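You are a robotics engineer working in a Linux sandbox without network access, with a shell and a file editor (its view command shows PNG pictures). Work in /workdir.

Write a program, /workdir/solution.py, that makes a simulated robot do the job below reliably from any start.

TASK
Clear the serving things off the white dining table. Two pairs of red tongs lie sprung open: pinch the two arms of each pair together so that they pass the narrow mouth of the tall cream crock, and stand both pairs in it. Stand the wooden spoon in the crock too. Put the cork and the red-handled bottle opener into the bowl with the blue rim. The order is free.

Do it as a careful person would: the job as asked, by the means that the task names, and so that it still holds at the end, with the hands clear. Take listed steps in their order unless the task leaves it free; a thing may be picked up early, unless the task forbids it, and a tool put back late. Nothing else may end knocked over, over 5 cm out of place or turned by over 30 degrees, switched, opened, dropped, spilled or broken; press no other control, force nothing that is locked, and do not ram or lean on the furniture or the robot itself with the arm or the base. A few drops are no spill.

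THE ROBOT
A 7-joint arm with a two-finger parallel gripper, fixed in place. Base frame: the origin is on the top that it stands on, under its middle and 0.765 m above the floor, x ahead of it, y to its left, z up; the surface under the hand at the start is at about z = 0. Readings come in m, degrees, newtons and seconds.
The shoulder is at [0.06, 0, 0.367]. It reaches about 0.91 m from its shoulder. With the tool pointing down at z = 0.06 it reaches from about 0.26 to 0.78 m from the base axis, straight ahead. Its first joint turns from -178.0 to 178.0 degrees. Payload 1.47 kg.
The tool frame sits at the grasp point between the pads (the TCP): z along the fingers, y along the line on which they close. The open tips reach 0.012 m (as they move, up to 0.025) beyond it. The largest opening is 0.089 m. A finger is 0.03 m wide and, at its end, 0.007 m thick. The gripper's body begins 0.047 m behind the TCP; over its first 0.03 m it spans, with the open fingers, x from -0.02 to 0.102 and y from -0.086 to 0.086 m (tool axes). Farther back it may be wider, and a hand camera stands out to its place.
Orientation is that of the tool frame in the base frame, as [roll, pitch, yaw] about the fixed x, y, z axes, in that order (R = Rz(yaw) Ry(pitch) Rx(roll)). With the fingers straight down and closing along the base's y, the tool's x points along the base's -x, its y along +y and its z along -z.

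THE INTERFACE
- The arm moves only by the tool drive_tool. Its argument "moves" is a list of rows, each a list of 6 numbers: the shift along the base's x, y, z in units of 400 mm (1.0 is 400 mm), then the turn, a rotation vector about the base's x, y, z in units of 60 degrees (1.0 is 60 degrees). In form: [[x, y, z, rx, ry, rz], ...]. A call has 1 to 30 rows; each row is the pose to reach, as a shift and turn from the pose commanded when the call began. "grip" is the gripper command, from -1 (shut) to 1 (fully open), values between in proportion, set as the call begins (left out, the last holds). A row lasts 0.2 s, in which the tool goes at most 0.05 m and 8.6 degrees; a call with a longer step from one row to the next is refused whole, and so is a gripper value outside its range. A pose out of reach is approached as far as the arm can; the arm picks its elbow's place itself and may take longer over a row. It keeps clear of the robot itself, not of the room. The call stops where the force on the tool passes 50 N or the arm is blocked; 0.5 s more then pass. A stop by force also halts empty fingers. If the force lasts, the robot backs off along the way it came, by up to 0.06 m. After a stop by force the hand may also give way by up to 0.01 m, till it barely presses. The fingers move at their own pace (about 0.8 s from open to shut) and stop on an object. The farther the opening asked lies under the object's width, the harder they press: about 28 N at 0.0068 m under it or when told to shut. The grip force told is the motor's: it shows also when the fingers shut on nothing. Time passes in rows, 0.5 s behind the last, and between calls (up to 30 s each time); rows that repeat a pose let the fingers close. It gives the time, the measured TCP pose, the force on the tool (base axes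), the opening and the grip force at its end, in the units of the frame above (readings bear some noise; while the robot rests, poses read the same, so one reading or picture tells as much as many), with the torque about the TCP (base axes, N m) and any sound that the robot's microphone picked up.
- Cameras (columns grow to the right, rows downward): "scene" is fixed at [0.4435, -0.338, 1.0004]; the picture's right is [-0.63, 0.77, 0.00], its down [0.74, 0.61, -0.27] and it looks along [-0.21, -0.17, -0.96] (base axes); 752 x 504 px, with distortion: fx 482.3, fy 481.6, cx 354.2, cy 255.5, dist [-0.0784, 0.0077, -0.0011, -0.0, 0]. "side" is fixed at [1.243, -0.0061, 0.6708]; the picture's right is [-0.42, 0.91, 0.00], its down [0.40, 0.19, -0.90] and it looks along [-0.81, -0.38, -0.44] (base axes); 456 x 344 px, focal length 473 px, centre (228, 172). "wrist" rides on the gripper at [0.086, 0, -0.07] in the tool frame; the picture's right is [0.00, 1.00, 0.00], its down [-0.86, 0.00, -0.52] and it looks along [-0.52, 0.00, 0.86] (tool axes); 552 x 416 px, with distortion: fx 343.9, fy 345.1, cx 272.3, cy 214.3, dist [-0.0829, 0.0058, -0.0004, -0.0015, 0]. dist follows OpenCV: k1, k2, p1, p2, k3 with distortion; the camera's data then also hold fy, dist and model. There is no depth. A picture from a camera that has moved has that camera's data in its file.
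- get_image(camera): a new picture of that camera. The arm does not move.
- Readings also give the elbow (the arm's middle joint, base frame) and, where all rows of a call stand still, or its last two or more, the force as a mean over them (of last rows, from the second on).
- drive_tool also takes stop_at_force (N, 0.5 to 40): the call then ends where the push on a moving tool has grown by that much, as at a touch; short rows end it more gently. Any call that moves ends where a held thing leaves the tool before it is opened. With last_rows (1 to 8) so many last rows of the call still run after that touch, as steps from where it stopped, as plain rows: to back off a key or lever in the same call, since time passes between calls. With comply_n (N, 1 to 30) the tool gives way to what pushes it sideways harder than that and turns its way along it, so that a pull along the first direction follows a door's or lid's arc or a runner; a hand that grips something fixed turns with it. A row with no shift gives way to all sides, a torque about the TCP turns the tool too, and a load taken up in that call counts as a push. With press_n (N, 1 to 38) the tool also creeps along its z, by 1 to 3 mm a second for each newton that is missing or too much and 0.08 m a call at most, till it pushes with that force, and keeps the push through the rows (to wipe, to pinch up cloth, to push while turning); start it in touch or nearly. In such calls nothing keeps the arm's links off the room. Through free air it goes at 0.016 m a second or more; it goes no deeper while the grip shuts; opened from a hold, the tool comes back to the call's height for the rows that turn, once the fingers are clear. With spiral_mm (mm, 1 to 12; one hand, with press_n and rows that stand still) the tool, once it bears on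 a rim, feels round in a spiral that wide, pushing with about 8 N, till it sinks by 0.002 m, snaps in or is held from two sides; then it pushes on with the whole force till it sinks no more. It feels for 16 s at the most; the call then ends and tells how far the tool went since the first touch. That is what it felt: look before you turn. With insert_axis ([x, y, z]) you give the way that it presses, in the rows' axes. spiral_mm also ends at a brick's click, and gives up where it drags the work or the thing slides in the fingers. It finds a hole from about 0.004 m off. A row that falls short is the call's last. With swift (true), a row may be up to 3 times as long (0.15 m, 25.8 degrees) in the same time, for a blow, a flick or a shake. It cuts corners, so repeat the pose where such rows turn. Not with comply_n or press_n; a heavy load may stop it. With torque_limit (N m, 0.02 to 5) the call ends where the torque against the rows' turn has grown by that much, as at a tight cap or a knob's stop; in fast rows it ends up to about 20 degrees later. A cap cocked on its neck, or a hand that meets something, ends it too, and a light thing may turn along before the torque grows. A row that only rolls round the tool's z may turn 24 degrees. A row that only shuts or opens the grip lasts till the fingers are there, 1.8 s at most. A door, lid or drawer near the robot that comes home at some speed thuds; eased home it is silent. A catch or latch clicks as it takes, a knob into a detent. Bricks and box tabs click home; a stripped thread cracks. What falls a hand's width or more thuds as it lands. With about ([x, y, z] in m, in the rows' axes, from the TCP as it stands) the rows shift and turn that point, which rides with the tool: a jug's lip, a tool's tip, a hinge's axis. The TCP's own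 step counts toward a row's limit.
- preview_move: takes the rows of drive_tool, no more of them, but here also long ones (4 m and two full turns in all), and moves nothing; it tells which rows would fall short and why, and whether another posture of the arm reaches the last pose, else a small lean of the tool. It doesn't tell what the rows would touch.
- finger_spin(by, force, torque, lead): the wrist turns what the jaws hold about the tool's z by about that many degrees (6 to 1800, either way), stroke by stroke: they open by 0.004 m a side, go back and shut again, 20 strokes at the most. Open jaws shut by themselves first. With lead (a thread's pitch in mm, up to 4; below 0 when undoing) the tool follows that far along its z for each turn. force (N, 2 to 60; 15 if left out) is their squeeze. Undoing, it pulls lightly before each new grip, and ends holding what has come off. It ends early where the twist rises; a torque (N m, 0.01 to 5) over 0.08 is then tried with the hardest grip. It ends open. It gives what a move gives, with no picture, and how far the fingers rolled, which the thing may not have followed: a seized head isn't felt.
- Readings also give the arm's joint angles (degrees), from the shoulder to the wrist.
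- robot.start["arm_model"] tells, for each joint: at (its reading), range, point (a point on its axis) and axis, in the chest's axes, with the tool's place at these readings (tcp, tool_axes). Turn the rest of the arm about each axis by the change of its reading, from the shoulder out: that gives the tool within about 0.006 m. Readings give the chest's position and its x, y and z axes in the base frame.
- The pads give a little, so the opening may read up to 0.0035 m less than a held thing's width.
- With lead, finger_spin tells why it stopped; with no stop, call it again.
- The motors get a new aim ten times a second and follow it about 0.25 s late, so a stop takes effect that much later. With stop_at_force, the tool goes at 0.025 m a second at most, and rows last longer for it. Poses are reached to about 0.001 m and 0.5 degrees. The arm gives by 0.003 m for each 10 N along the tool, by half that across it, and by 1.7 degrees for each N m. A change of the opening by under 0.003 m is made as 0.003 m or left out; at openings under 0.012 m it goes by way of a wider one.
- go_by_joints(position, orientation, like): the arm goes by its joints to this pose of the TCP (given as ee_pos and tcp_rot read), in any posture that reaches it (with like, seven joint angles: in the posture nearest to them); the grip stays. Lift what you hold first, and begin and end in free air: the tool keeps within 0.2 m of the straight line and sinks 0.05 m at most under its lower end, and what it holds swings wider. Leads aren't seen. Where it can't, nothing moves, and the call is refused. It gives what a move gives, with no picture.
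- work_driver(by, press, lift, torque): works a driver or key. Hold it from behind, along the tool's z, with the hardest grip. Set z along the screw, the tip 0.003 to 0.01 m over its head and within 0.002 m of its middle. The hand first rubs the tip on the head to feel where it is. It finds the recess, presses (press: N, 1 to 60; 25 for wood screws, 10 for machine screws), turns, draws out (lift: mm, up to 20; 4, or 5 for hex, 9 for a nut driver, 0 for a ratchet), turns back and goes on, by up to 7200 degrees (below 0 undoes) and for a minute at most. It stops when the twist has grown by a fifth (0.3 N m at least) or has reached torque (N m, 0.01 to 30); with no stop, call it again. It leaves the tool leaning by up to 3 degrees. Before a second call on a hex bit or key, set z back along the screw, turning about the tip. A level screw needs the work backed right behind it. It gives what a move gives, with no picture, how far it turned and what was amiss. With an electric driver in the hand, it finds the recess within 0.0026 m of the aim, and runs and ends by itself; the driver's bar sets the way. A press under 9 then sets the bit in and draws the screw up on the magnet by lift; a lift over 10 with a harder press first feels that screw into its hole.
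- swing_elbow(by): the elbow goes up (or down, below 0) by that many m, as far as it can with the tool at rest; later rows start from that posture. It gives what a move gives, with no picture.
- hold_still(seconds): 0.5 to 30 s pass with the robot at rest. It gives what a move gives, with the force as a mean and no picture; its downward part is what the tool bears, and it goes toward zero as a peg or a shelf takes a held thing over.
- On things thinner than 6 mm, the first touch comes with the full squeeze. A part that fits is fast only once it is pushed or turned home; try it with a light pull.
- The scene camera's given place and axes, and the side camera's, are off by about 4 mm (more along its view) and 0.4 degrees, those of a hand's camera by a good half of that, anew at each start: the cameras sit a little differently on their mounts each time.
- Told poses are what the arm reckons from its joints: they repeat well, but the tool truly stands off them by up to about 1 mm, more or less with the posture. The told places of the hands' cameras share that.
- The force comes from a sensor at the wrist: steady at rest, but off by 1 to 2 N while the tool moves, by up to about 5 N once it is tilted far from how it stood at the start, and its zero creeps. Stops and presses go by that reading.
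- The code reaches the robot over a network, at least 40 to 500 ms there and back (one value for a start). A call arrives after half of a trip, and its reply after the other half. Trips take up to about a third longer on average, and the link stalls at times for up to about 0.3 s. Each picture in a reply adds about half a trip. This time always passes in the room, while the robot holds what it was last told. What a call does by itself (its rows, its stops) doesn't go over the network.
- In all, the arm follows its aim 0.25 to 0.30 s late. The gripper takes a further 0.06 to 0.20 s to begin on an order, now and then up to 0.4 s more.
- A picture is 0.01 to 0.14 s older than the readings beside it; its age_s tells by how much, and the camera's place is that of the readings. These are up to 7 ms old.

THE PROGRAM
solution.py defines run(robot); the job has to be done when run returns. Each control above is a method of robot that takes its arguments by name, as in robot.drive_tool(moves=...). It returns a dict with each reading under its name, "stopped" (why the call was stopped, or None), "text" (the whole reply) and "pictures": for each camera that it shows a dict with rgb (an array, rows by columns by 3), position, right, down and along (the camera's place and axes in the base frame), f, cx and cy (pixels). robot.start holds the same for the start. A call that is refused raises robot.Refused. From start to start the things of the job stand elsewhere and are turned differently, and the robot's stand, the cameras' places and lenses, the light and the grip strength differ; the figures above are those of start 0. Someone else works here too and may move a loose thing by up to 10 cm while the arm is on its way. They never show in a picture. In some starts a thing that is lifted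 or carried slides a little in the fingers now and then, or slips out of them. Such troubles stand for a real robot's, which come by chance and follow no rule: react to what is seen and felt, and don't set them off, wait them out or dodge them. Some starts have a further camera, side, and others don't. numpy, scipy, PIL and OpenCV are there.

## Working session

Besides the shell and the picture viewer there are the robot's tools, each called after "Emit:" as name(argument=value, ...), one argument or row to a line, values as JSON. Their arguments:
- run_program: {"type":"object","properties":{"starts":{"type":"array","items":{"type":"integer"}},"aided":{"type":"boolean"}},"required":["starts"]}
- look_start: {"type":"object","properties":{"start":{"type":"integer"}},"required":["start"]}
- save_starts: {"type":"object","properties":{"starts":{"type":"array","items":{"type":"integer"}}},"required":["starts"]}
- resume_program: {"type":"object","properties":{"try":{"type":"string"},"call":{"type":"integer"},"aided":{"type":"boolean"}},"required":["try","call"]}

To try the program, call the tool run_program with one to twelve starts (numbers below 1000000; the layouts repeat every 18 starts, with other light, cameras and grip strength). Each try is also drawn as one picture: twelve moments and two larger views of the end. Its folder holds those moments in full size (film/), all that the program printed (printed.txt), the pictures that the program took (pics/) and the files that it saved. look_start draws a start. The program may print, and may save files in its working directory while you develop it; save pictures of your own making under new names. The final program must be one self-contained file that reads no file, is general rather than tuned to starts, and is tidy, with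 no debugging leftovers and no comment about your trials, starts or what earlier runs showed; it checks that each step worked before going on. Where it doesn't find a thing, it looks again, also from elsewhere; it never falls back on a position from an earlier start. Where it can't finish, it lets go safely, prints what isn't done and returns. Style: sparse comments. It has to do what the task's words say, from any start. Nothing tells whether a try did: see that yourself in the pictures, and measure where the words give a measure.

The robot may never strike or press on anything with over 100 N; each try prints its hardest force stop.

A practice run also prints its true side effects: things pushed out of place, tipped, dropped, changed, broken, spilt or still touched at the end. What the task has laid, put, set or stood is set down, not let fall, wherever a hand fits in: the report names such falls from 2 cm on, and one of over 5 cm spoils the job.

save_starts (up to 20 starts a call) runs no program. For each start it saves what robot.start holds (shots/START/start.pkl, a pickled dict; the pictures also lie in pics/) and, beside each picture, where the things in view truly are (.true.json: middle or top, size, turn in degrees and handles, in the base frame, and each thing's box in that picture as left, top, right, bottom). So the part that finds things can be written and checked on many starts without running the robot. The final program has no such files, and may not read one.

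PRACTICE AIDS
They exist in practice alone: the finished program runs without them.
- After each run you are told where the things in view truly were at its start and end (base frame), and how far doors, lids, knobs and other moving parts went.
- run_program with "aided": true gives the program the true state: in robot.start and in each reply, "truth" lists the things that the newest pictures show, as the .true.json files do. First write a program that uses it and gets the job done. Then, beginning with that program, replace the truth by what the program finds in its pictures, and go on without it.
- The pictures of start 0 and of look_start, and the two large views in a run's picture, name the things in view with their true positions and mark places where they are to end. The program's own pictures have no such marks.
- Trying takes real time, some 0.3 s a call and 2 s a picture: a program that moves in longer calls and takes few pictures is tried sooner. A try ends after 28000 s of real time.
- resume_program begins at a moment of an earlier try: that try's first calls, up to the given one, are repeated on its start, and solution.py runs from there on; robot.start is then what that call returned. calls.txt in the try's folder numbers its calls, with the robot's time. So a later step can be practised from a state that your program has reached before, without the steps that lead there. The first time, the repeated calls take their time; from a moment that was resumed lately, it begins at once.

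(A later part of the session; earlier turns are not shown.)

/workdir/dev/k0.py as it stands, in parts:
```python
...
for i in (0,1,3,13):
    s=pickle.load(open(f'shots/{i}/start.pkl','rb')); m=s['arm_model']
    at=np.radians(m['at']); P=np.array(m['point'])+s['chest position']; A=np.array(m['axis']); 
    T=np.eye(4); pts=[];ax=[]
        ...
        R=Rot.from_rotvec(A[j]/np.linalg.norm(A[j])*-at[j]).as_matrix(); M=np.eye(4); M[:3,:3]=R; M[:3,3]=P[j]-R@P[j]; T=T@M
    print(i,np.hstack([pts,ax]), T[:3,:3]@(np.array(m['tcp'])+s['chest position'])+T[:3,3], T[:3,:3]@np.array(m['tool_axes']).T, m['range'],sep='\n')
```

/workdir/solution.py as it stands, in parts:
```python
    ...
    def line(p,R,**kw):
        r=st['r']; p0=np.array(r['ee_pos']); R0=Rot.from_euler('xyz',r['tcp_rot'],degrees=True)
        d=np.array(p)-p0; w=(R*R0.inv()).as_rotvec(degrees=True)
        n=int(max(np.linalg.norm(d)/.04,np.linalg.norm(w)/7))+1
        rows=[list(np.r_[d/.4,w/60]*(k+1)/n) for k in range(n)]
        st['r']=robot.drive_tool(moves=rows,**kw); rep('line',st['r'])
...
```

View /workdir/runs/002_start13/film.png

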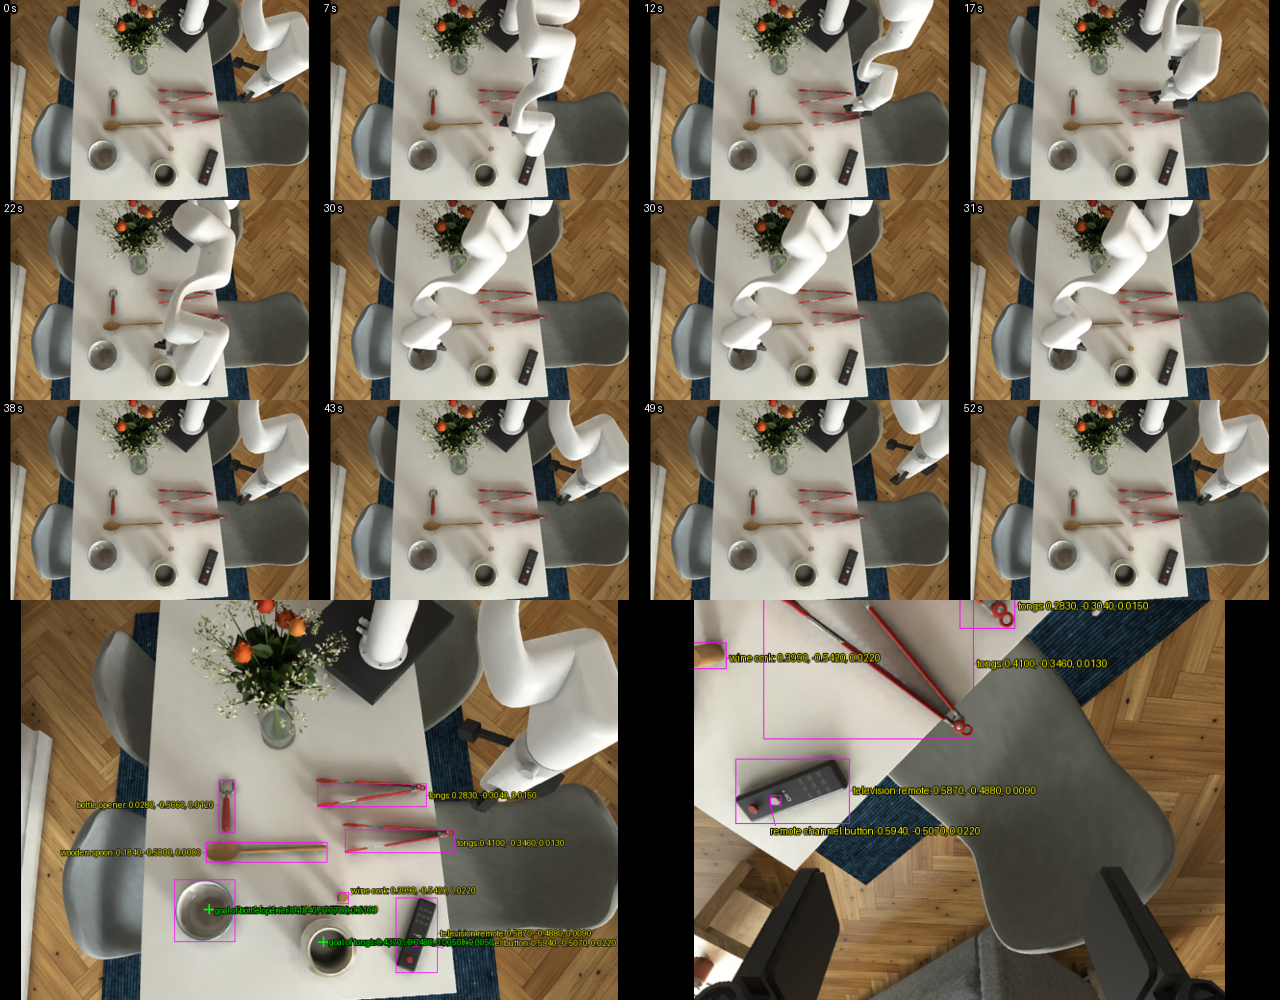

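```bash
cd /workdir; cat > dev/mont.py <<'E'
import sys, cv2, numpy as np, os
def mont(files,out,cols=3,scale=1.0):
    ims=[]
    for f in files:
        im=cv2.imread(f) if isinstance(f,str) else f.copy()
        if scale!=1: im=cv2.resize(im,None,fx=scale,fy=scale,interpolation=cv2.INTER_AREA if scale<1 else cv2.INTER_CUBIC)
        if isinstance(f,str): cv2.putText(im,os.path.basename(f)[:-4],(4,16),0,.5,(255,0,255),1)
        ims.append(im)
    h=max(i.shape[0] for i in ims); w=max(i.shape[1] for i in ims)
    ims=[cv2.copyMakeBorder(i,0,h-i.shape[0],0,w-i.shape[1],0) for i in ims]
    while len(ims)%cols: ims.append(ims[0]*0)
    cv2.imwrite(out,np.vstack([np.hstack(ims[k:k+cols]) for k in range(0,len(ims),cols)]),[1,90])
if __name__=='__main__':
    mont(sys.argv[4:],sys.argv[1],int(sys.argv[2]),float(sys.argv[3]))
E
python3 dev/mont.py v/m.jpg 3 1 runs/002_start13/pics/0{04,07,09,11,14,17,19,22,29}_wrist.png; grep -E '^(line|gbj|swing)' runs/002_start13/printed.txt | cut -c1-150 | sed -n 7,13p
```

```text
line 17.3 [0.369, -0.3493, 0.329] [-179.6, 0.0, 134.8] [48.9, 4.3, -98.8, 117.3, 4.4, 63.4, 173.3] [0.1, 0.0, -0.1] 0.0889 None []
line 20.7 [0.3913, -0.5313, 0.3062] [179.5, -15.3, 127.8] [-51.8, 64.8, -33.3, 20.5, 27.5, 112.7, 168.5] [0.2, 0.0, 0.2] 0.0889 None []
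line 22.4 [0.3921, -0.5321, 0.3036] [179.5, -15.2, 127.7] [-50.9, 63.4, -32.3, 24.0, 26.1, 110.9, 168.3] [-0.3, 0.1, 0.1] 0.0889 None []
line 24.5 [0.3497, -0.6, 0.3299] [-180.0, -0.3, 124.8] [-44.0, 50.9, -44.6, 50.9, 32.9, 88.4, 158.2] [0.0, 0.1, -0.1] 0.0889 None []
line 26.9 [0.1796, -0.6204, 0.3003] [179.8, 0.2, 105.2] [-46.9, 43.7, -51.0, 73.4, 33.6, 77.8, 158.2] [0.0, 0.0, 0.0] 0.0889 None []
line 30.2 [0.1805, -0.7003, 0.151] [-179.6, 0.1, 104.7] [-64.1, 70.3, -41.6, 44.9, 39.9, 74.8, 162.2] [-0.2, 0.0, 0.0] 0.0889 None []
line 34.7 [0.1802, -0.6207, 0.3494] [179.8, 0.0, 105.2] [-50.0, 42.3, -49.9, 65.6, 31.3, 85.0, 160.3] [-0.3, -0.1, -0.2] 0.0889 None []
```

View /workdir/v/m.jpg

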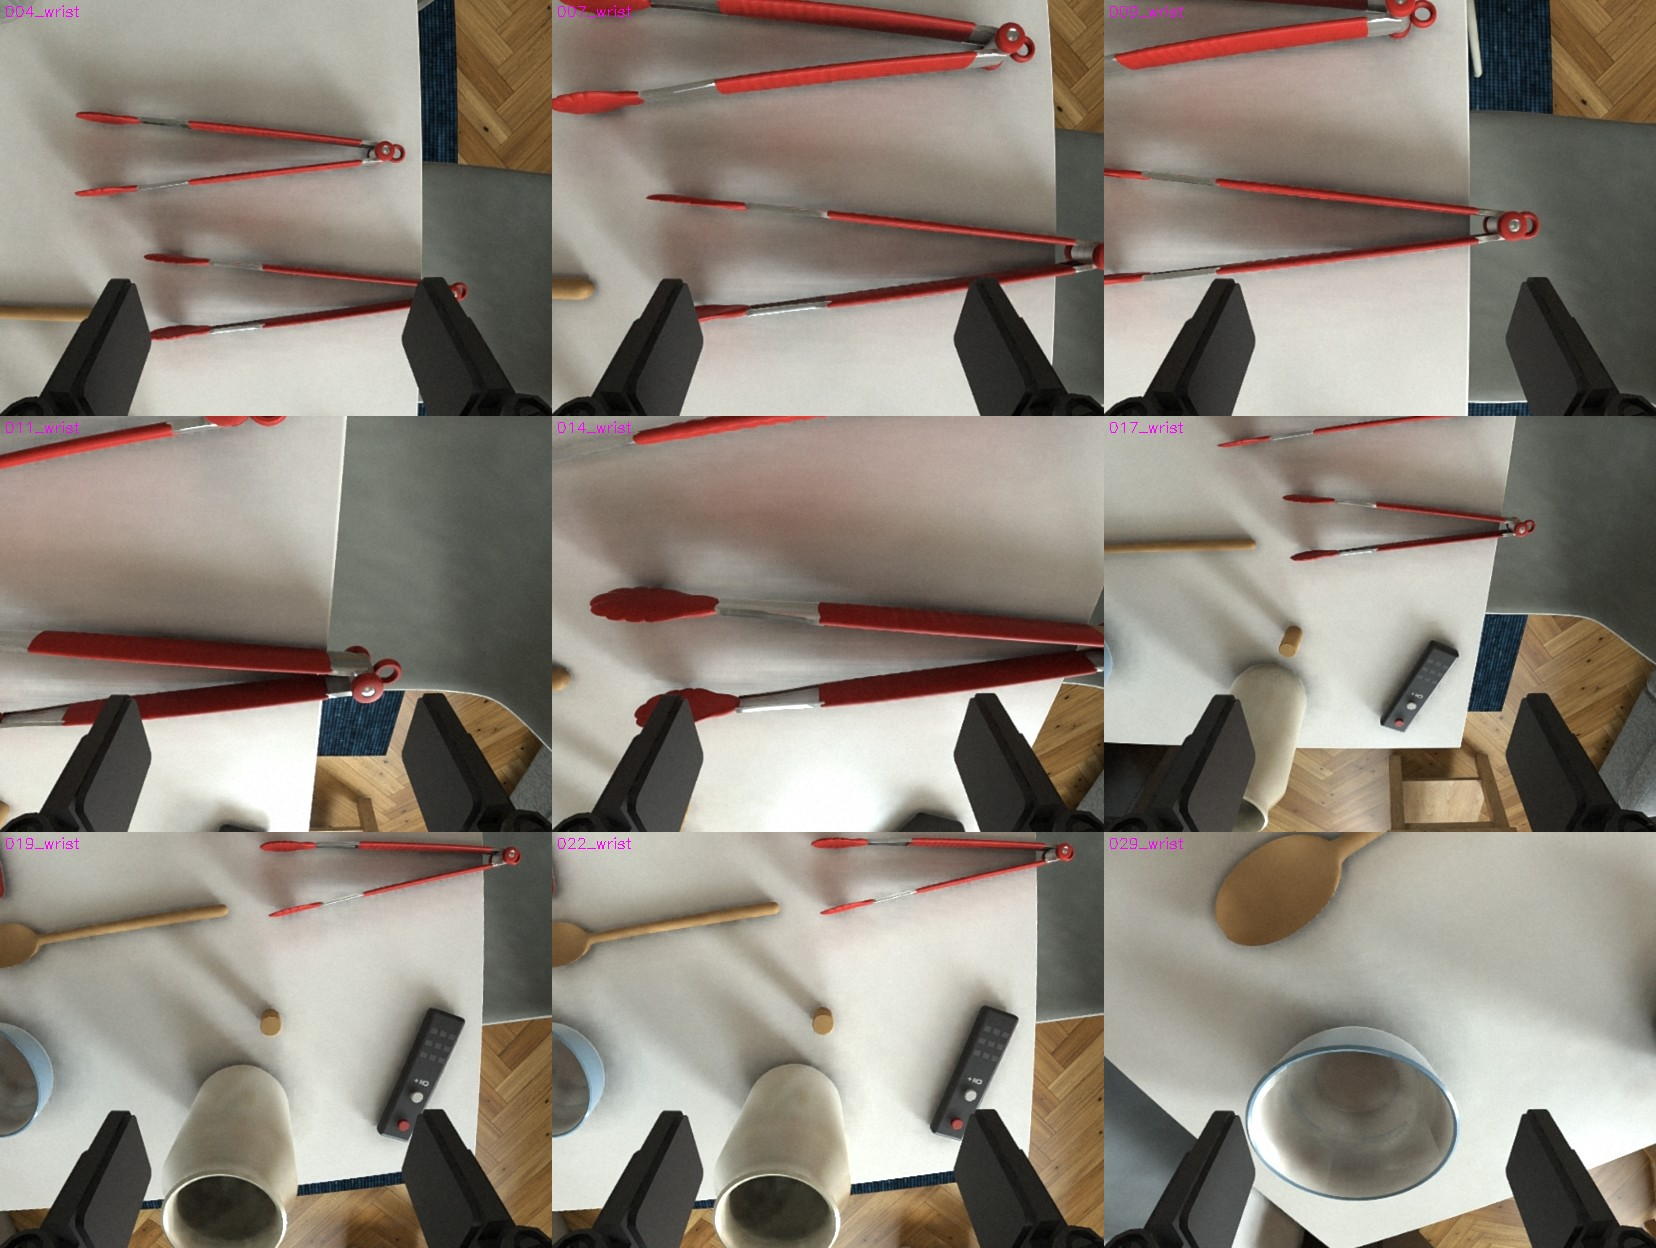

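```bash
cd /workdir; cat > dev/u.py <<'E'
import json, cv2, numpy as np, pickle, glob, os
from mont import mont
np.set_printoptions(precision=4,suppress=True,linewidth=170)
def load(p):
    p=p[:-4] if p.endswith('.png') else p
    j=p+'.json'
    if not os.path.exists(j):
        j=os.path.join(os.path.dirname(p),'000_'+p.split('_')[-1]+'.json')
    c=json.load(open(j)); c={k:(np.array(v) if isinstance(v,list) else v) for k,v in c.items()}
    c['rgb']=cv2.imread(p+'.png')[:,:,::-1].copy(); return c
def proj(c,P):
    d=np.asarray(P,float)-c['position']; z=d@c['along']; x=d@c['right']/z; y=d@c['down']/z
    k=c.get('dist',np.zeros(5)); r=x*x+y*y; g=1+k[0]*r+k[1]*r*r
    xd=x*g+2*k[2]*x*y+k[3]*(r+2*x*x); yd=y*g+k[2]*(r+2*y*y)+2*k[3]*x*y
    return np.stack([c['f']*xd+c['cx'],c.get('fy',c['f'])*yd+c['cy']],-1)
def rect(c,o,u,v,ur,vr,res=.0005,grid=.01):
    a=np.arange(*ur,res); b=np.arange(*vr,res)
    P=np.array(o)+a[None,:,None]*np.array(u)+b[:,None,None]*np.array(v)
    m=proj(c,P).astype(np.float32); im=cv2.remap(c['rgb'],m[...,0],m[...,1],cv2.INTER_CUBIC)[:,:,::-1].copy()
    if grid:
        o2=im.copy()
        for t in np.arange(np.ceil(ur[0]/grid),ur[1]/grid):
            x=int(round((t*grid-ur[0])/res)); cv2.line(o2,(x,0),(x,9999),(255,0,0) if t%5 else (0,160,0),1)
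            if t%5==0: cv2.putText(im,f'{t*grid*1000:.0f}',(x+2,12),0,.45,(0,0,0),1);cv2.putText(o2,f'{t*grid*1000:.0f}',(x+2,12),0,.45,(0,0,0),1)
        for t in np.arange(np.ceil(vr[0]/grid),vr[1]/grid):
            y=int(round((t*grid-vr[0])/res)); cv2.line(o2,(0,y),(9999,y),(255,0,0) if t%5 else (0,160,0),1)
            if t%5==0: cv2.putText(im,f'{t*grid*1000:.0f}',(2,y-2),0,.45,(0,0,0),1);cv2.putText(o2,f'{t*grid*1000:.0f}',(2,y-2),0,.45,(0,0,0),1)
        im=cv2.addWeighted(im,.7,o2,.3,0)
    return im
E
cat > dev/t1.py <<'E'
from u import *
d='runs/002_start13/pics/'
s=np.sqrt(.5); u=np.array([s,s,0]); v=np.array([s,-s,0])
ims=[rect(load(d+'004_wrist'),[.283,-.304,.02],u,v,(-.16,.17),(-.07,.04),.0004),
rect(load(d+'009_wrist'),[.41,-.346,.02],u,v,(-.16,.17),(-.07,.04),.0004),
rect(load(d+'014_wrist'),[.41,-.346,0]-v*.047,u,[0,0,-1],(-.16,.17),(-.06,.05),.0004),
rect(load(d+'011_wrist'),[.41,-.346,0]-v*.02,u,[0,0,-1],(-.16,.17),(-.06,.05),.0004),
rect(load(d+'026_wrist'),[.184,-.58,.008],u,v,(-.165,.165),(-.055,.055),.0004),
rect(load(d+'019_wrist'),[.184,-.58,.008],u,v,(-.165,.165),(-.055,.055),.0004)]
mont(ims,'v/m.jpg',2)
E
python3 dev/t1.py
```

```text
(no output)
```

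View /workdir/v/m.jpg

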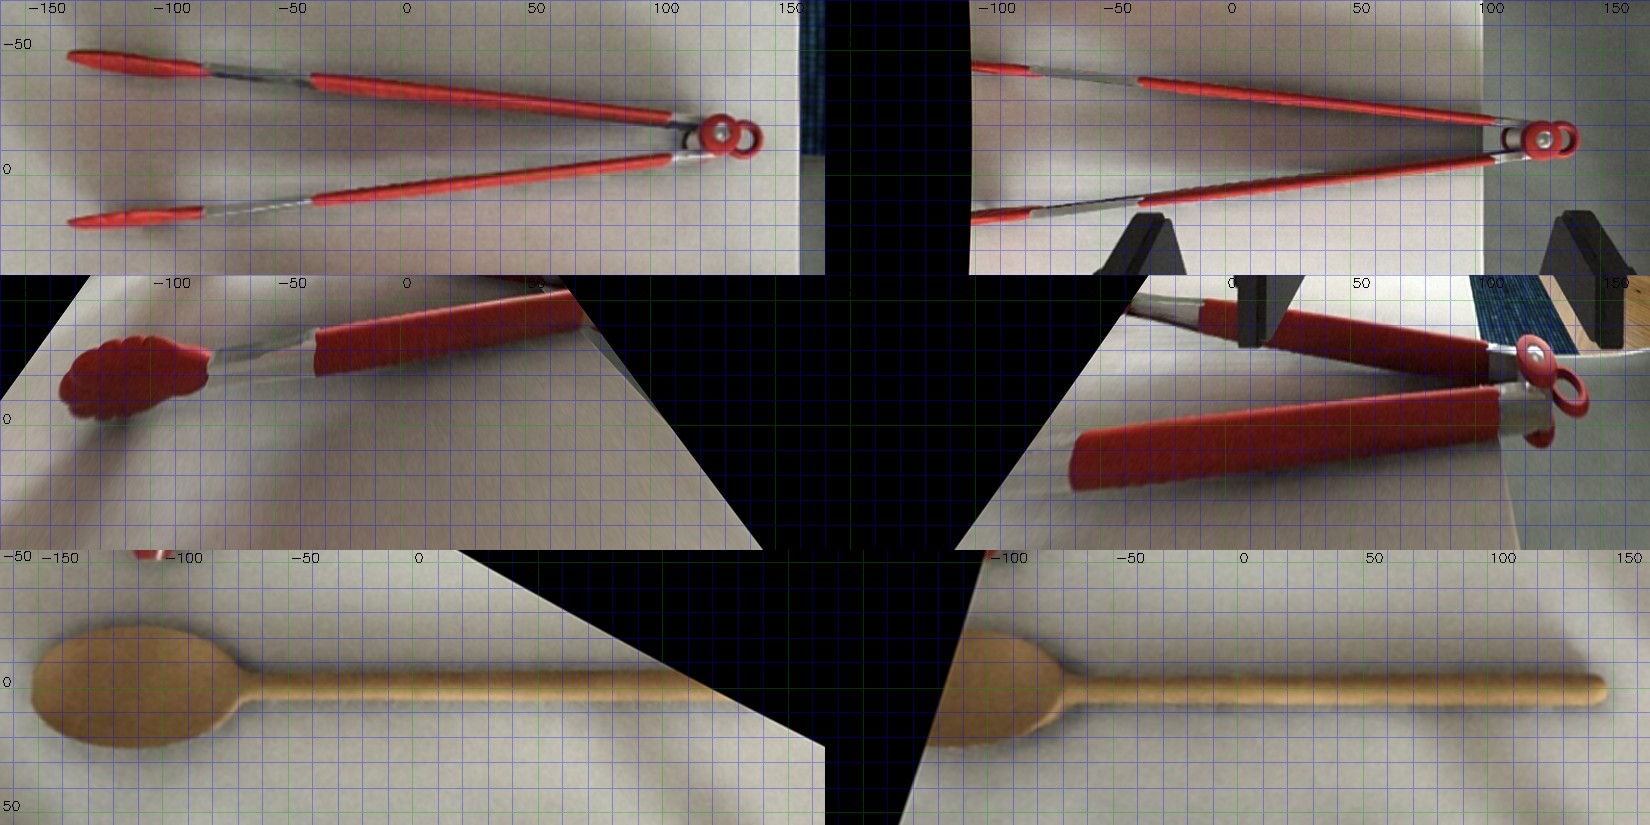

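```bash
cd /workdir; cat > dev/kin.py <<'E'
import numpy as np
from scipy.spatial.transform import Rotation as Rot
def skew(a): return np.array([[0,-a[2],a[1]],[a[2],0,-a[0]],[-a[1],a[0],0]])
class Arm:
    def __init__(s,start):
        m=start['arm_model']; C=np.array(start['chest axes']).T; c=np.array(start['chest position'])
        s.point=np.array(m['point'])@C.T+c; s.axis=np.array(m['axis'])@C.T
        s.axis/=np.linalg.norm(s.axis,axis=1)[:,None]
        s.tool=np.eye(4); s.tool[:3,:3]=Rot.from_matrix(C@np.array(m['tool_axes']).T).as_matrix(); s.tool[:3,3]=C@m['tcp']+c
        F=s.frames(-np.radians(m['at']))
        s.point=np.einsum('jab,jb->ja',F[:7,:3,:3],s.point)+F[:7,:3,3]; s.axis=np.einsum('jab,jb->ja',F[:7,:3,:3],s.axis); s.tool=F[7]
        s.lo,s.hi=np.radians(m['range']).T
    def frames(s,q):
        q=np.asarray(q); K=np.array([skew(a) for a in s.axis])
        M=np.zeros(q.shape+(4,4)); R=np.eye(3)+np.sin(q)[...,None,None]*K+(1-np.cos(q))[...,None,None]*(K@K)
        M[...,:3,:3]=R; M[...,:3,3]=s.point-(R@s.point[:,:,None])[...,0]; M[...,3,3]=1
        F=[M[...,0,:,:]]
        for j in range(1,7): F.append(F[-1]@M[...,j,:,:])
        F.append(F[-1]@s.tool)
        return np.stack(F,-3)
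    def jac(s,F):
        ax=(F[...,:7,:3,:3]@s.axis[:,:,None])[...,0]; p=(F[...,:7,:3,:3]@s.point[:,:,None])[...,0]+F[...,:7,:3,3]
        return np.concatenate([np.cross(ax,F[...,7:,:3,3]-p),ax*.3],-1).swapaxes(-1,-2)
    def ik(s,T,q,n=30):
        q=np.array(q,float)
        for i in range(n+1):
            F=s.frames(q); e=np.c_[T[...,:3,3]-F[:,7,:3,3],.3*Rot.from_matrix(T[...,:3,:3]@F[:,7,:3,:3].swapaxes(1,2)).as_rotvec()]
            if i==n: break
            J=s.jac(F); d=(J.swapaxes(1,2)@np.linalg.solve(J@J.swapaxes(1,2)+1e-4*np.eye(6),e[...,None]))[...,0]
            q=np.clip(q+d/np.maximum(1,np.abs(d).max(1,keepdims=True)/.4),s.lo,s.hi)
        return q,np.linalg.norm(e,axis=1)
E
cat > dev/t2.py <<'E'
from u import *; from kin import *
s=pickle.load(open('shots/13/start.pkl','rb')); A=Arm(s)
log=pickle.load(open('runs/002_start13/log.pkl','rb'))
prev=s
for tag,r in log:
    q0=np.radians(prev['joint angles']); q1=np.radians(r['joint angles']); T0=A.frames(q0)[7]; T1=A.frames(q1)[7]
    w=Rot.from_matrix(T1[:3,:3]@T0[:3,:3].T).as_rotvec(); q=q0[None]
    for t in np.linspace(0,1,20):
        T=np.eye(4); T[:3,:3]=Rot.from_rotvec(w*t).as_matrix()@T0[:3,:3]; T[:3,3]=T0[:3,3]*(1-t)+T1[:3,3]*t
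        q,e=A.ik(T,q,5)
    print(tag,np.round((T1[:3,3]-r['ee_pos'])*1e3,1),r['joint angles'],np.round(np.degrees(q[0]-q1)))
    prev=r
E
python3 dev/t2.py
(cat dev/kin.py; cat <<'E'
import pickle
def run(robot):
    A=Arm(robot.start); rng=np.random.default_rng(int(robot.start['ee_pos'][2]*1e4)); log=[]
    r=robot.start
    up=.56-r['ee_pos'][2]
    r=robot.drive_tool(moves=[[0,0,up/.4*(k+1)/8,0,0,0] for k in range(8)])
    def ok(q):
        F=A.frames(q); P=np.array([F[j,:3,:3]@A.point[j]+F[j,:3,3] for j in range(2,7)]+[F[7,:3,3]])
        P=np.concatenate([np.linspace(a,b,5) for a,b in zip(P,P[1:])])
        d=np.hypot(P[:,0]+.0,P[:,1]+.33)
        return ((d>.28)|(P[:,2]>.56)).all() and P[:,2].min()>.33 and np.hypot(*(P[-10:,:2]-[.06,0]).T).min()>.25
    def go(q):
        T=A.frames(q)[7]
        r=robot.go_by_joints(position=T[:3,3].tolist(),orientation=Rot.from_matrix(T[:3,:3]).as_euler('xyz',degrees=True).tolist(),like=np.degrees(q).tolist())
        return r
    def snap(r):
        log.append((r['joint angles'],{c:robot.get_image(camera=c)['pictures'][c] for c in ('scene','side')}))
    q=np.radians(r['joint angles']); q[0]=np.radians(40); q[2]=0
    for a in np.linspace(r['joint angles'][0],40,5)[1:]:
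        q[0]=np.radians(a); r=go(q)
    snap(r)
    cam=robot.start['pictures']['scene']
    n=0
    while n<24:
        q0=np.radians(r['joint angles'])
        q=np.radians(rng.uniform([-90,-10,-70,30,-120,-60,-150],[0,70,70,150,120,130,150]))
        T=A.frames(q)[7]; d=T[:3,3]-cam['position']
        if T[2,3]>.5 or (np.abs([d@cam['right']/.6,d@cam['down']/.4])>d@cam['along']).any(): continue
        if not all(ok(x) for x in np.linspace(q0,q,15)): continue
        try:
            t=r['time']; r=go(q)
        except robot.Refused as e:
            print('refused',e); continue
        print(round(r['time']-t,1),np.degrees(np.abs(q-q0)).round(),(np.array(r['joint angles'])-np.degrees(q)).round(1),r['stopped'],r['force'],r['ft_torque'])
        snap(r); n+=1
    pickle.dump(log,open('log.pkl','wb'))
E
) > solution.py
```

```text
line [-0.4  0.  -0.5] [-27.3, -2.0, -5.3, 115.4, -0.2, 66.7, 147.5] [-0.  0.  0. -0.  0. -0. -0.]
line [0.  0.6 0.2] [-34.9, 29.8, -14.6, 98.4, 4.9, 83.5, 173.5] [-1. -0.  1.  0. -0. -0.  0.]
line [-0.5  0.3  0.5] [-38.7, 48.0, -12.2, 85.5, 6.8, 78.7, 172.2] [ 1.  0. -1. -0.  1.  0. -0.]
line [-0.4  0.   0.2] [-26.2, 53.4, -19.7, 77.6, 16.9, 83.5, 175.3] [-1. -0.  1.  0. -1. -0. -0.]
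line [0.3 0.1 0.5] [-0.9, 30.5, -31.1, 128.8, 33.5, 28.4, 166.5] [-11.  -3.  10.   1. -11.  -3.   8.]
line [ 0.  -0.3  0.5] [-14.1, 32.0, -32.3, 126.8, 35.1, 29.8, 151.6] [-0. -0.  0.  0. -0. -0.  0.]
line [-0.2  0.3  0.1] [48.9, 4.3, -98.8, 117.3, 4.4, 63.4, 173.3] [-46.  -5.  47.   0.  -6.  -0.   2.]
line [0.1 0.2 0.5] [-51.8, 64.8, -33.3, 20.5, 27.5, 112.7, 168.5] [ 173. -124. -142.    7.  -32.   -5.    7.]
line [-0.4  0.3 -0.3] [-50.9, 63.4, -32.3, 24.0, 26.1, 110.9, 168.3] [-1.  1. -1. -3.  1.  1.  0.]
line [-0.1 -0.1  0.3] [-44.0, 50.9, -44.6, 50.9, 32.9, 88.4, 158.2] [-3. -2.  7.  0. -5. -1.  2.]
line [0.4 0.5 0.5] [-46.9, 43.7, -51.0, 73.4, 33.6, 77.8, 158.2] [ 0.  0. -1. -0.  0.  0. -0.]
line [-0.2  0.1  0.1] [-64.1, 70.3, -41.6, 44.9, 39.9, 74.8, 162.2] [ 0.  0. -0. -0.  0.  0. -0.]
line [0.2 0.5 0.3] [-50.0, 42.3, -49.9, 65.6, 31.3, 85.0, 160.3] [ 0.  0. -1. -0.  1.  0. -0.]
line [0.1 0.3 0.1] [8.9, -2.9, -40.5, 115.6, -2.3, 66.6, 149.1] [-2.  0.  2.  0.  0. -0. -0.]
swing [0.2 0.1 0.4] [62.3, -34.3, -79.3, 113.4, -34.9, 76.5, 174.2] [-53.  32.  39.   2.  33. -10. -25.]
line [0.2 0.3 0.5] [55.1, -28.0, -71.0, 119.3, -27.9, 72.6, 175.4] [-0.  0.  0.  0.  0. -0. -0.]
line [-0.4  0.2 -0. ] [54.1, -16.2, -80.2, 114.8, -16.7, 68.9, 160.4] [  6. -11.  -0.  -1. -11.   4.   9.]
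line [0.1 0.7 0.1] [54.1, -15.9, -80.1, 114.8, -16.9, 69.0, 160.6] [-0.  0.  0.  0.  0. -0. -0.]
gbj [-0.4 -0.2 -0.2] [-2.8, -2.2, -29.4, 115.4, -1.5, 66.5, 148.4] [ 57. -14. -51.  -1. -16.   2.  12.]
line [-0.2  0.6  0.2] [-2.8, -2.2, -29.6, 115.2, -0.8, 67.0, 147.9] [-0.  0.  0. -0.  0. -0. -0.]
line [-0.1  0.  -0.1] [1.6, -11.9, -21.0, 125.1, -4.6, 65.7, 163.0] [ 1. -0. -0. -0. -0.  0.  0.]
line [-0.5 -0.5 -0.2] [-3.8, -2.0, -28.3, 115.1, -1.3, 66.9, 148.3] [ 1. -0. -1. -0. -0.  0.  0.]
```

Emit:
run_program(
  starts=[15,2,11],
)

```text
start 15: the program ran to its end; ended at 94 s after 79 calls; force stops 0; side effects: none; picture: runs/003_start15/film.png
truly, at the start (base frame, m): wine cork middle [0.489, -0.571, 0.022], turned -121.0 degrees; breakfast bowl middle [0.148, -0.742, 0.033], turned 135.0 degrees; bottle opener middle [-0.007, -0.53, 0.012], turned 135.0 degrees; wooden spoon middle [0.148, -0.544, 0.008], turned -135.0 degrees; crock top [0.339, -0.535, 0.005], turned 109.0 degrees; tongs middle [0.375, -0.311, 0.013], turned -135.0 degrees; tongs middle [0.198, -0.309, 0.015], turned 47.0 degrees; utensil crock middle [0.339, -0.535, 0.101], turned 109.0 degrees; tied bouquet middle [-0.042, -0.297, 0.214], turned 135.0 degrees; television remote middle [0.552, -0.453, 0.009], turned -160.0 degrees; remote channel button middle [0.558, -0.471, 0.022], slid to -0.0 (shut 0.0, open 0.002)
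truly, at the end (base frame, m): wine cork middle [0.489, -0.571, 0.022], turned -121.0 degrees; breakfast bowl middle [0.148, -0.742, 0.033], turned 135.0 degrees; bottle opener middle [-0.007, -0.53, 0.012], turned 135.0 degrees; wooden spoon middle [0.148, -0.544, 0.008], turned -135.0 degrees; crock top [0.339, -0.535, 0.005], turned 109.0 degrees; tongs middle [0.375, -0.311, 0.013], turned -135.0 degrees; tongs middle [0.198, -0.309, 0.015], turned 47.0 degrees; utensil crock middle [0.339, -0.535, 0.101], turned 109.0 degrees; remote channel button middle [0.558, -0.471, 0.022], slid to -0.0 (shut 0.0, open 0.002); television remote middle [0.552, -0.453, 0.009], turned -160.0 degrees; remote power button middle [0.572, -0.509, 0.022], slid to -0.0 (shut 0.0, open 0.002)
truly, parts that move: remote channel button slides from 0 (shut) to 2 (open) mm: -0 at the start, -0 to -0 on the way, -0 at the end; remote power button slides from 0 (shut) to 2 (open) mm: -0 at the start, -0 to -0 on the way, -0 at the end
.04, -0.03]
3.1 [ 66.   9.  97.   8. 110.  25. 102.] [ 0.8 -0.  -0.8 -0.2  1.  -0.1 -0.6] None [-1.9, -2.0, -0.7] [0.06, -0.19, 0.29]
2.7 [39.  2. 80. 21. 31. 65. 74.] [-1.3 -0.5  1.8  0.  -0.8 -0.   0.4] None [-0.3, -0.1, 0.0] [0.0, -0.05, -0.03]
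2.2 [35. 20. 53. 31. 66. 33. 45.] [ 3.  -0.1 -2.8  0.  -0.5  0.4  0.5] None [-1.0, -1.4, -0.3] [0.03, -0.08, 0.02]
2.2 [40. 13.  4. 20. 46. 63. 65.] [-3.2  0.1  3.3 -0.  -0.2  0.5  0.2] None [-1.9, -3.3, -0.5] [-0.29, 0.05, 0.12]
1.9 [22. 23. 40. 32. 44. 12. 18.] [ 0.5  0.1 -0.6  0.1  0.2 -0.4 -0.2] None [-0.2, -1.8, 0.0] [-0.15, -0.02, -0.28]
2.2 [19. 17.  0. 64. 62.  9.  7.] [-0.7  0.5  0.9 -1.2 -0.3  0.7  0.2] None [0.3, 0.3, 0.1] [-0.06, 0.03, -0.02]
3.9 [ 30.  32.  15.  47.  14.  16. 153.] [-1.9 -0.1  2.4  0.1 -0.5 -0.1  0.4] None [0.3, 0.1, 0.3] [-0.04, 0.03, 0.1]
5.0 [ 23.   8.  11.  29.  76. 147. 211.] [ 1.7 -0.  -1.8  0.4 -0.5  0.3  0.8] None [-1.1, -2.3, -0.7] [0.01, -0.09, 0.12]
5.5 [  1.  41.  49.  66. 211.  11.  74.] [ 1.   0.4 -2.8  1.6  6.  -0.4 -4.2] None [-1.8, -2.6, -0.7] [-0.03, -0.11, 0.29]
3.5 [ 25.  12.   4.   1. 100. 131. 110.] [-0.8 -0.7  2.   0.  -1.1  0.1  0.7] None [0.1, -0.1, 0.4] [-0.02, -0.05, -0.06]
4.6 [ 16.   1.  36.  23. 131. 122. 187.] [ 1.   0.2 -2.1 -0.5  3.8  0.7 -2.6] None [-2.0, -2.4, -0.5] [0.03, -0.16, 0.28]
4.2 [ 52.   7.  56.  10. 168.  57.   9.] [ 2.9 -1.4 -4.3  0.4  3.5 -1.6 -1.6] None [-1.0, -0.9, -0.4] [0.05, -0.13, 0.05]
2.9 [37. 24. 28.  0. 19. 65. 95.] [-2.7 -0.3  2.7  0.5 -0.  -0.3  0.2] None [0.3, 0.4, 0.1] [-0.07, 0.01, -0.03]
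2.7 [31.  1. 20. 55. 89.  8. 91.] [ 5.2 -0.5 -5.3  0.1  0.3 -0.8  0.4] None [-1.4, -3.3, -0.5] [-0.34, 0.09, -0.06]
2.4 [51.  1. 39. 27. 39. 37. 67.] [ 0.3  0.  -0.3 -0.1  0.1 -0.  -0.3] None [-1.2, -1.9, -0.5] [-0.03, -0.07, 0.04]
1.6 [ 6.  0.  7.  1. 33. 33. 11.] [ 1.1 -0.2 -1.   0.2 -0.1 -0.2  0.1] None [-0.1, -0.7, 0.2] [0.01, -0.05, -0.11]
3.0 [  1.  40.  64.  48.  70. 104.  54.] [ 0.2 -1.   0.6  2.4  7.1  0.7 -8.3] None [-1.9, -3.0, -1.0] [-0.12, -0.09, 0.36]
3.8 [  6.  52.  40.  45.  74.  58. 144.] [ 4.1 -0.2 -3.9  0.  -0.7  0.1  0.5] None [-1.0, -0.7, 0.3] [0.07, -0.11, 0.02]
2.8 [10. 55.  6. 57. 29. 23. 48.] [ 0.4  0.5 -1.2 -0.5  1.4  0.2 -0.7] None [-0.4, -0.3, 0.1] [0.0, -0.06, -0.04]
4.7 [  0.  21.   6.  31.  45.  22. 186.] [ 0.2 -0.  -0.3  0.   0.2 -0.1 -0.2] None [-0.8, -1.1, -0.3] [-0.02, -0.06, -0.05]
3.9 [  9.  28.   5.  38.  10.  71. 147.] [-0.1 -0.2  0.7  0.2 -0.5 -0.   0.5] None [0.2, -0.6, 0.1] [-0.07, -0.03, -0.14]

start 2: the program ran to its end; ended at 101 s after 80 calls; force stops 0; side effects: none; picture: runs/003_start2/film.png
truly, at the start (base frame, m): wine cork middle [0.462, -0.721, 0.022], turned 51.0 degrees; breakfast bowl middle [0.219, -0.813, 0.033], turned 135.0 degrees; bottle opener middle [0.064, -0.601, 0.012], turned 135.0 degrees; wooden spoon middle [0.219, -0.615, 0.008], turned -135.0 degrees; crock top [0.402, -0.581, 0.005], turned 55.0 degrees; tongs middle [0.446, -0.381, 0.013], turned -135.0 degrees; tongs middle [0.318, -0.339, 0.015], turned -135.0 degrees; tied bouquet middle [0.028, -0.368, 0.214], turned 135.0 degrees; glass vase middle [0.028, -0.368, 0.118], turned 135.0 degrees
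truly, at the end (base frame, m): wine cork middle [0.462, -0.721, 0.022], turned 51.0 degrees; breakfast bowl middle [0.219, -0.813, 0.033], turned 135.0 degrees; bottle opener middle [0.064, -0.601, 0.012], turned 135.0 degrees; wooden spoon middle [0.219, -0.615, 0.008], turned -135.0 degrees; crock top [0.402, -0.581, 0.005], turned 55.0 degrees; tongs middle [0.446, -0.381, 0.013], turned -135.0 degrees; tongs middle [0.318, -0.339, 0.015], turned -135.0 degrees; utensil crock middle [0.402, -0.581, 0.101], turned 55.0 degrees; tied bouquet middle [0.028, -0.368, 0.214], turned 135.0 degrees
truly, parts that move: remote power button slides from 0 (shut) to 2 (open) mm: -0 at the start, -0 to -0 on the way, -0 at the end; remote channel button slides from 0 (shut) to 2 (open) mm: -0 at the start, -0 to -0 on the way, -0 at the end
7, 0.0, 0.7] [0.07, 0.1, -0.06]
5.2 [ 16.  25.   2.  46.  30.  67. 210.] [ 1.9  0.1 -3.2  0.6  1.8 -0.8 -0.9] None [0.2, 0.0, 0.3] [0.01, -0.02, -0.03]
4.0 [ 12.  16.  13.  27.  85. 141.  81.] [ 1.9 -0.  -2.4  0.2  0.8 -0.4 -0.5] None [0.4, 0.8, 0.5] [-0.03, 0.14, -0.1]
4.7 [ 15.   9.  49.   1.  39.  67. 184.] [ 0.4 -0.2 -0.7  0.1  0.8 -0.3 -0.5] None [0.9, 0.1, 0.7] [0.06, 0.12, -0.09]
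3.8 [ 35.   8.  51.   0.  50.   8. 134.] [-0.9 -0.2  1.1  0.2  0.7  0.3 -1.2] None [0.9, 0.1, 1.0] [0.11, 0.1, -0.11]
5.0 [ 17.  14.  16.   2. 205.  34.  95.] [-0.6 -0.2  0.8 -0.1 -0.9 -0.2  0.6] None [0.6, 0.2, 0.4] [0.0, 0.11, -0.04]
4.3 [ 10.  31.  19.  22. 107.  20. 165.] [-5.5  0.1  5.5 -0.   0.6  0.  -0.7] None [0.8, -0.3, 1.1] [0.13, 0.09, -0.08]
2.6 [49. 25. 75. 30. 17. 17. 11.] [ 0.4  0.  -0.5 -0.3  0.3  0.3  0. ] None [0.6, -0.1, 0.3] [0.01, 0.09, -0.02]
5.1 [ 20.   7.  61.  24.  30.  68. 201.] [-0.9  0.   1.3 -0.3 -0.5  0.1  0.2] None [0.1, -0.1, -0.2] [0.02, 0.02, 0.02]
6.0 [ 26.  23.  20.  45.  76.  29. 249.] [-2.1 -0.1  2.4  0.1 -0.5  0.2  0.4] None [0.6, 0.0, 0.7] [0.04, -0.01, -0.06]
4.3 [  4.  44.  17.  45. 125. 118. 169.] [-0.1 -0.4 -0.1  1.1 -1.   0.3  1.3] None [1.2, 0.4, 1.1] [0.14, 0.08, -0.18]
4.4 [  9.  27.  65.  29.  21. 126. 173.] [-2.  -1.1  3.2  0.2 -1.6 -1.1  0.7] None [0.1, 0.2, -0.3] [-0.02, -0.01, 0.0]
4.8 [ 47.   4.  75.  10.  28.   9. 190.] [ 2.6 -0.8 -3.7  0.2  2.   0.3 -1.2] None [0.0, 0.5, -0.2] [-0.05, -0.02, -0.02]
2.4 [49.  6. 68.  1. 33. 20. 10.] [-1.2 -0.9  2.2  0.3 -1.3 -1.   0.1] None [-0.1, 0.4, -0.4] [-0.02, -0.04, -0.03]
2.5 [23.  7. 11. 12.  9. 32. 62.] [-0.4 -0.1  0.8  0.1 -0.4 -0.3  0.4] None [-0.2, 1.1, -0.5] [0.0, -0.06, -0.11]
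2.4 [39. 33. 34. 32. 11. 30. 67.] [-0.2 -0.1  0.3  0.1 -0.  -0.1  0.1] None [0.2, 0.8, -0.2] [-0.06, 0.0, -0.07]
4.1 [  6.   2.   8.   1.   6.   2. 156.] [ 0.  -0.3  0.1  0.2 -0.3 -0.4  0. ] None [0.3, 0.8, -0.3] [-0.05, 0.01, -0.05]
4.5 [ 41.   9.  80.  17.  23. 118. 173.] [ 0.9 -0.2 -1.1 -0.  -0.7  0.1  1. ] None [0.6, 0.1, 1.0] [0.07, 0.1, -0.06]
2.2 [33. 21. 41. 41. 58.  3. 11.] [-0.1 -0.2  0.5  0.5 -1.4 -0.3  1.2] None [1.0, 0.3, 1.0] [0.11, 0.07, -0.13]
3.3 [ 23.  16.  16.   9.  58. 105. 112.] [-0.4 -0.1  0.5  0.1 -0.2 -0.2  0. ] None [0.6, 0.2, -0.1] [-0.01, 0.08, 0.01]
2.2 [17. 14. 11. 16. 58. 42. 18.] [ 0.4  0.3 -0.5 -0.4  0.6  0.6 -0.4] None [0.6, -0.1, 0.7] [0.09, 0.06, -0.07]
2.8 [21.  4. 78.  6. 56. 88. 64.] [ 2.1 -1.9 -5.4  0.4  3.5 -2.3 -0.4] None [0.3, 0.0, 0.6] [0.04, -0.07, -0.04]

start 11: the program ran to its end; ended at 101 s after 80 calls; force stops 0; side effects: none; picture: runs/003_start11/film.png
truly, at the start (base frame, m): wine cork middle [0.211, -0.446, 0.022], turned 55.0 degrees; breakfast bowl middle [0.184, -0.778, 0.033], turned 135.0 degrees; bottle opener middle [0.028, -0.566, 0.012], turned 135.0 degrees; wooden spoon middle [0.184, -0.58, 0.008], turned -135.0 degrees; crock top [0.479, -0.605, 0.005], turned -83.0 degrees; tongs middle [0.41, -0.346, 0.013], turned -135.0 degrees; tongs middle [0.283, -0.304, 0.015], turned -135.0 degrees; tied bouquet middle [-0.007, -0.332, 0.214], turned 135.0 degrees; glass vase middle [-0.007, -0.332, 0.118], turned 135.0 degrees; utensil crock middle [0.479, -0.605, 0.101], turned -83.0 degrees
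truly, at the end (base frame, m): wine cork middle [0.211, -0.446, 0.022], turned 55.0 degrees; breakfast bowl middle [0.184, -0.778, 0.033], turned 135.0 degrees; bottle opener middle [0.028, -0.566, 0.012], turned 135.0 degrees; wooden spoon middle [0.184, -0.58, 0.008], turned -135.0 degrees; crock top [0.479, -0.605, 0.005], turned -83.0 degrees; tongs middle [0.41, -0.346, 0.013], turned -135.0 degrees; tongs middle [0.283, -0.304, 0.015], turned -135.0 degrees; utensil crock middle [0.479, -0.605, 0.101], turned -83.0 degrees; tied bouquet middle [-0.007, -0.332, 0.214], turned 135.0 degrees; remote channel button middle [0.594, -0.507, 0.022], slid to -0.0 (shut 0.0, open 0.002)
truly, parts that move: remote channel button slides from 0 (shut) to 2 (open) mm: -0 at the start, -0 to -0 on the way, -0 at the end; remote power button slides from 0 (shut) to 2 (open) mm: -0 at the start, -0 to -0 on the way, -0 at the end
0.1] [0.02, -0.04, 0.07]
3.6 [  7.  17.  24.  40.  53.  78. 106.] [ 1.  -0.7 -2.3  0.4  1.6  0.2 -0.7] None [-0.1, 0.2, -0.4] [0.01, -0.04, -0.03]
3.4 [ 5.  2.  5. 32. 41. 95. 27.] [ 0.8 -0.2 -1.2 -0.2  0.9  0.6 -0.3] None [0.1, -0.4, -0.4] [0.01, -0.03, 0.04]
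3.6 [ 12.  20.  18.  40. 107.  36.  91.] [-1.7  0.   2.   0.1  0.5  0.5 -0.8] None [-0.3, 0.4, -0.1] [-0.03, -0.02, -0.05]
2.5 [10.  7. 11. 30. 44. 35. 24.] [ 1.1 -0.1 -1.4  0.4  3.  -0.4 -2.4] None [-0.1, -0.3, 0.0] [0.01, 0.0, 0.03]
4.0 [ 24.   3.  28.  23.  50.  46. 128.] [ 3.4 -1.  -4.8  0.2  3.1 -0.5 -1.4] None [0.2, -0.1, 0.0] [0.01, 0.03, 0.0]
4.0 [62. 28. 19. 10. 89. 30. 41.] [ 1.2  0.  -2.1 -0.4  1.4 -0.7  0.1] None [0.1, -0.2, 0.0] [0.0, 0.02, 0.0]
3.1 [41. 41. 37. 34. 31. 25. 37.] [ 0.3 -0.1 -0.6  0.   0.2 -0.3 -0. ] None [-0.4, -0.2, -0.2] [0.0, -0.04, 0.06]
2.7 [43. 21. 51. 31. 58. 27. 18.] [-0.4  0.   0.4  0.2  0.4 -0.3 -0.6] None [0.1, 0.1, -0.2] [-0.02, 0.02, -0.02]
3.3 [27. 34. 17. 45. 91. 76. 55.] [-1.2 -0.1  1.5  0.  -0.4 -0.5 -0. ] None [-0.5, 0.0, -0.1] [0.0, -0.03, -0.05]
4.0 [ 42.  22.  63.  48.  31. 126.  46.] [ 5.2 -0.2 -5.4 -0.   0.   0.4  0. ] None [0.0, -0.1, -0.1] [0.0, 0.0, 0.01]
3.4 [26. 19. 24. 46.  3. 96.  6.] [-0.1  0.1  0.1  0.  -0.  -0.1 -0.2] None [-0.5, -0.2, -0.2] [0.04, -0.06, -0.01]
4.4 [ 25.  22.  16.  25.  39.   8. 147.] [ 6.1 -0.2 -6.1  0.3  0.  -0.4 -0.2] None [0.1, 0.0, -0.2] [0.01, 0.02, 0.01]
2.2 [43.  4.  4.  2. 11. 38. 38.] [ 5.8 -0.2 -6.   0.3 -0.  -0.5  0.3] None [0.1, 0.5, -0.4] [0.0, 0.02, 0.04]
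4.4 [ 40.  56.  67.  73.  43.  67. 141.] [-1.3 -0.6  3.7 -0.2 -3.4 -1.   0.8] None [-0.4, -0.4, -0.2] [0.02, -0.05, 0.06]
2.6 [31. 25. 51. 41. 17. 36. 32.] [-0.2 -0.1  0.3 -0.  -0.2 -0.  -0.1] None [-0.6, 0.3, 0.1] [-0.02, -0.01, -0.08]
refused it found no way there; nothing moved
3.4 [ 5. 29.  6. 41.  0. 83. 10.] [ 3.9 -0.  -4.  -0.1  0.6  0.1 -0.8] None [-0.1, 0.1, 0.0] [-0.02, 0.01, 0.0]
3.5 [20. 26. 52. 46. 50. 94. 52.] [-1.2 -0.9  2.2  0.5 -1.1 -0.8  0.6] None [0.0, -0.3, 0.1] [0.03, 0.0, 0.0]
3.2 [ 7.  0. 46.  3.  4. 46. 41.] [ 0.  -0.2  0.   0.5  0.3 -0.5 -0. ] None [0.0, -0.2, 0.0] [0.02, 0.0, 0.02]
5.9 [ 13.   8.  31.   4.  95.  66. 181.] [ 2.7 -0.7 -4.1  0.1  1.8 -1.4 -0.4] None [-0.3, 0.5, -0.5] [-0.1, 0.02, 0.07]
2.6 [17. 21. 55.  8.  7. 10. 18.] [ 0.7  0.2 -1.3  0.2  0.9 -0.6 -0.3] None [-0.1, 0.3, -0.3] [-0.03, 0.05, 0.04]
4.7 [ 13.  21.  11.  41.  49.  51. 161.] [ 1.1  0.6 -1.4  0.   0.3 -0.6  0.1] None [-0.2, 0.4, -0.4] [-0.07, 0.03, 0.05]
```

```bash
cd /workdir; cat > dev/carve.py <<'E'
from u import *; from kin import *
views=[]
for st in (15,2,11):
    s=pickle.load(open(f'shots/{st}/start.pkl','rb')); A=Arm(s)
    log=pickle.load(open(f'runs/003_start{st}/log.pkl','rb'))
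    for c in ('scene','side'):
        bg=cv2.GaussianBlur(log[0][1][c]['rgb'],(3,3),0).astype(np.float32)
        allim=np.array([cv2.GaussianBlur(l[1][c]['rgb'],(3,3),0) for l in log]).astype(np.float32)
        for (q,p),im in list(zip(log,allim))[1:]:
            g=np.median((im+1)/(bg+1),axis=(0,1)); im=im/g
            d=np.abs(im-bg).max(2); lum=bg.mean(2); sat=(bg.max(2)-bg.min(2))/(bg.max(2)+5)
            same=d<8+.12*lum
            freeW=same&((lum<110)|(sat>.3)); freeB=same&((lum>90)|(sat>.4))&((lum<110)|(sat>.3))
            freeK=same&((lum>90)|(sat>.4))
            views.append((A.frames(np.radians(q)),p[c],freeW,freeK,(lum<110)|(sat>.3)))
r=.006
box={1:((-.03,.15),(-.12,.14),(.3,.62)),2:((-.03,.2),(-.12,.14),(.5,.74)),3:((-.05,.2),(-.14,.14),(.58,.9)),4:((-.06,.14),(-.14,.14),(.78,1.08)),5:((-.12,.12),(-.12,.12),(.92,1.11)),6:((-.17,.08),(-.11,.11),(1.02,1.27)),0:((-.03,.15),(-.12,.14),(.2,.44))}
out={};ims=[]
for j in range(7):
    ax=[np.arange(a,b,r) for a,b in box[j]]; P=np.stack(np.meshgrid(*ax,indexing='ij'),-1); sh=P.shape[:3]; P=P.reshape(-1,3)
    n=np.zeros(len(P)); m=np.zeros(len(P))
    for F,c,fw,fk,val in views:
        uv=np.round(proj(c,P@F[j,:3,:3].T+F[j,:3,3])).astype(int); h,w=fw.shape
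        ok=(uv[:,0]>=0)&(uv[:,0]<w)&(uv[:,1]>=0)&(uv[:,1]<h)
        f=fw if j<6 else fw&fk
        n[ok]+=f[uv[ok,1],uv[ok,0]]; m[ok]+=val[uv[ok,1],uv[ok,0]]
    V=((n<=np.maximum(1,.045*m))&(m>2)).reshape(sh); out[j]=P[V.ravel()]
    print(j,V.sum(),m.mean())
pickle.dump(out,open('dev/vox.pkl','wb'))
im=np.full((1100,1500,3),255,np.uint8)
col=[(0,0,0),(255,0,0),(0,160,0),(0,0,255),(200,0,200),(0,160,200),(90,90,90)]
for k,(a,o) in enumerate(((0,250),(1,700))):
    for z in np.arange(.2,1.3,.05): cv2.line(im,(0,int(1300-z*1000)),(900,int(1300-z*1000)),(200,200,200)); cv2.putText(im,f'{z:.2f}',(0,int(1300-z*1000)),0,.4,(0,0,0))
    for x in np.arange(-.2,.21,.05): cv2.line(im,(int(o+x*1000),0),(int(o+x*1000),1100),(200,200,200)); cv2.putText(im,f'{x:.2f}',(int(o+x*1000),12),0,.4,(0,0,0))
    for j in range(7):
        for p in np.unique(out[j][:,[a,2]],axis=0): cv2.circle(im,(int(o+p[0]*1000)+j%2*2,int(1300-p[1]*1000)+j%2*2),1,col[j],-1)
cv2.imwrite('v/m.png',im[:,:920])
E
python3 dev/carve.py
```

```text
0 6462 34.03329545454545
1 18050 24.503100448933782
2 13816 21.768560606060607
3 17806 27.11727456940223
4 6283 35.90656212422391
5 5661 35.38703125
6 5447 45.22824354967212
```

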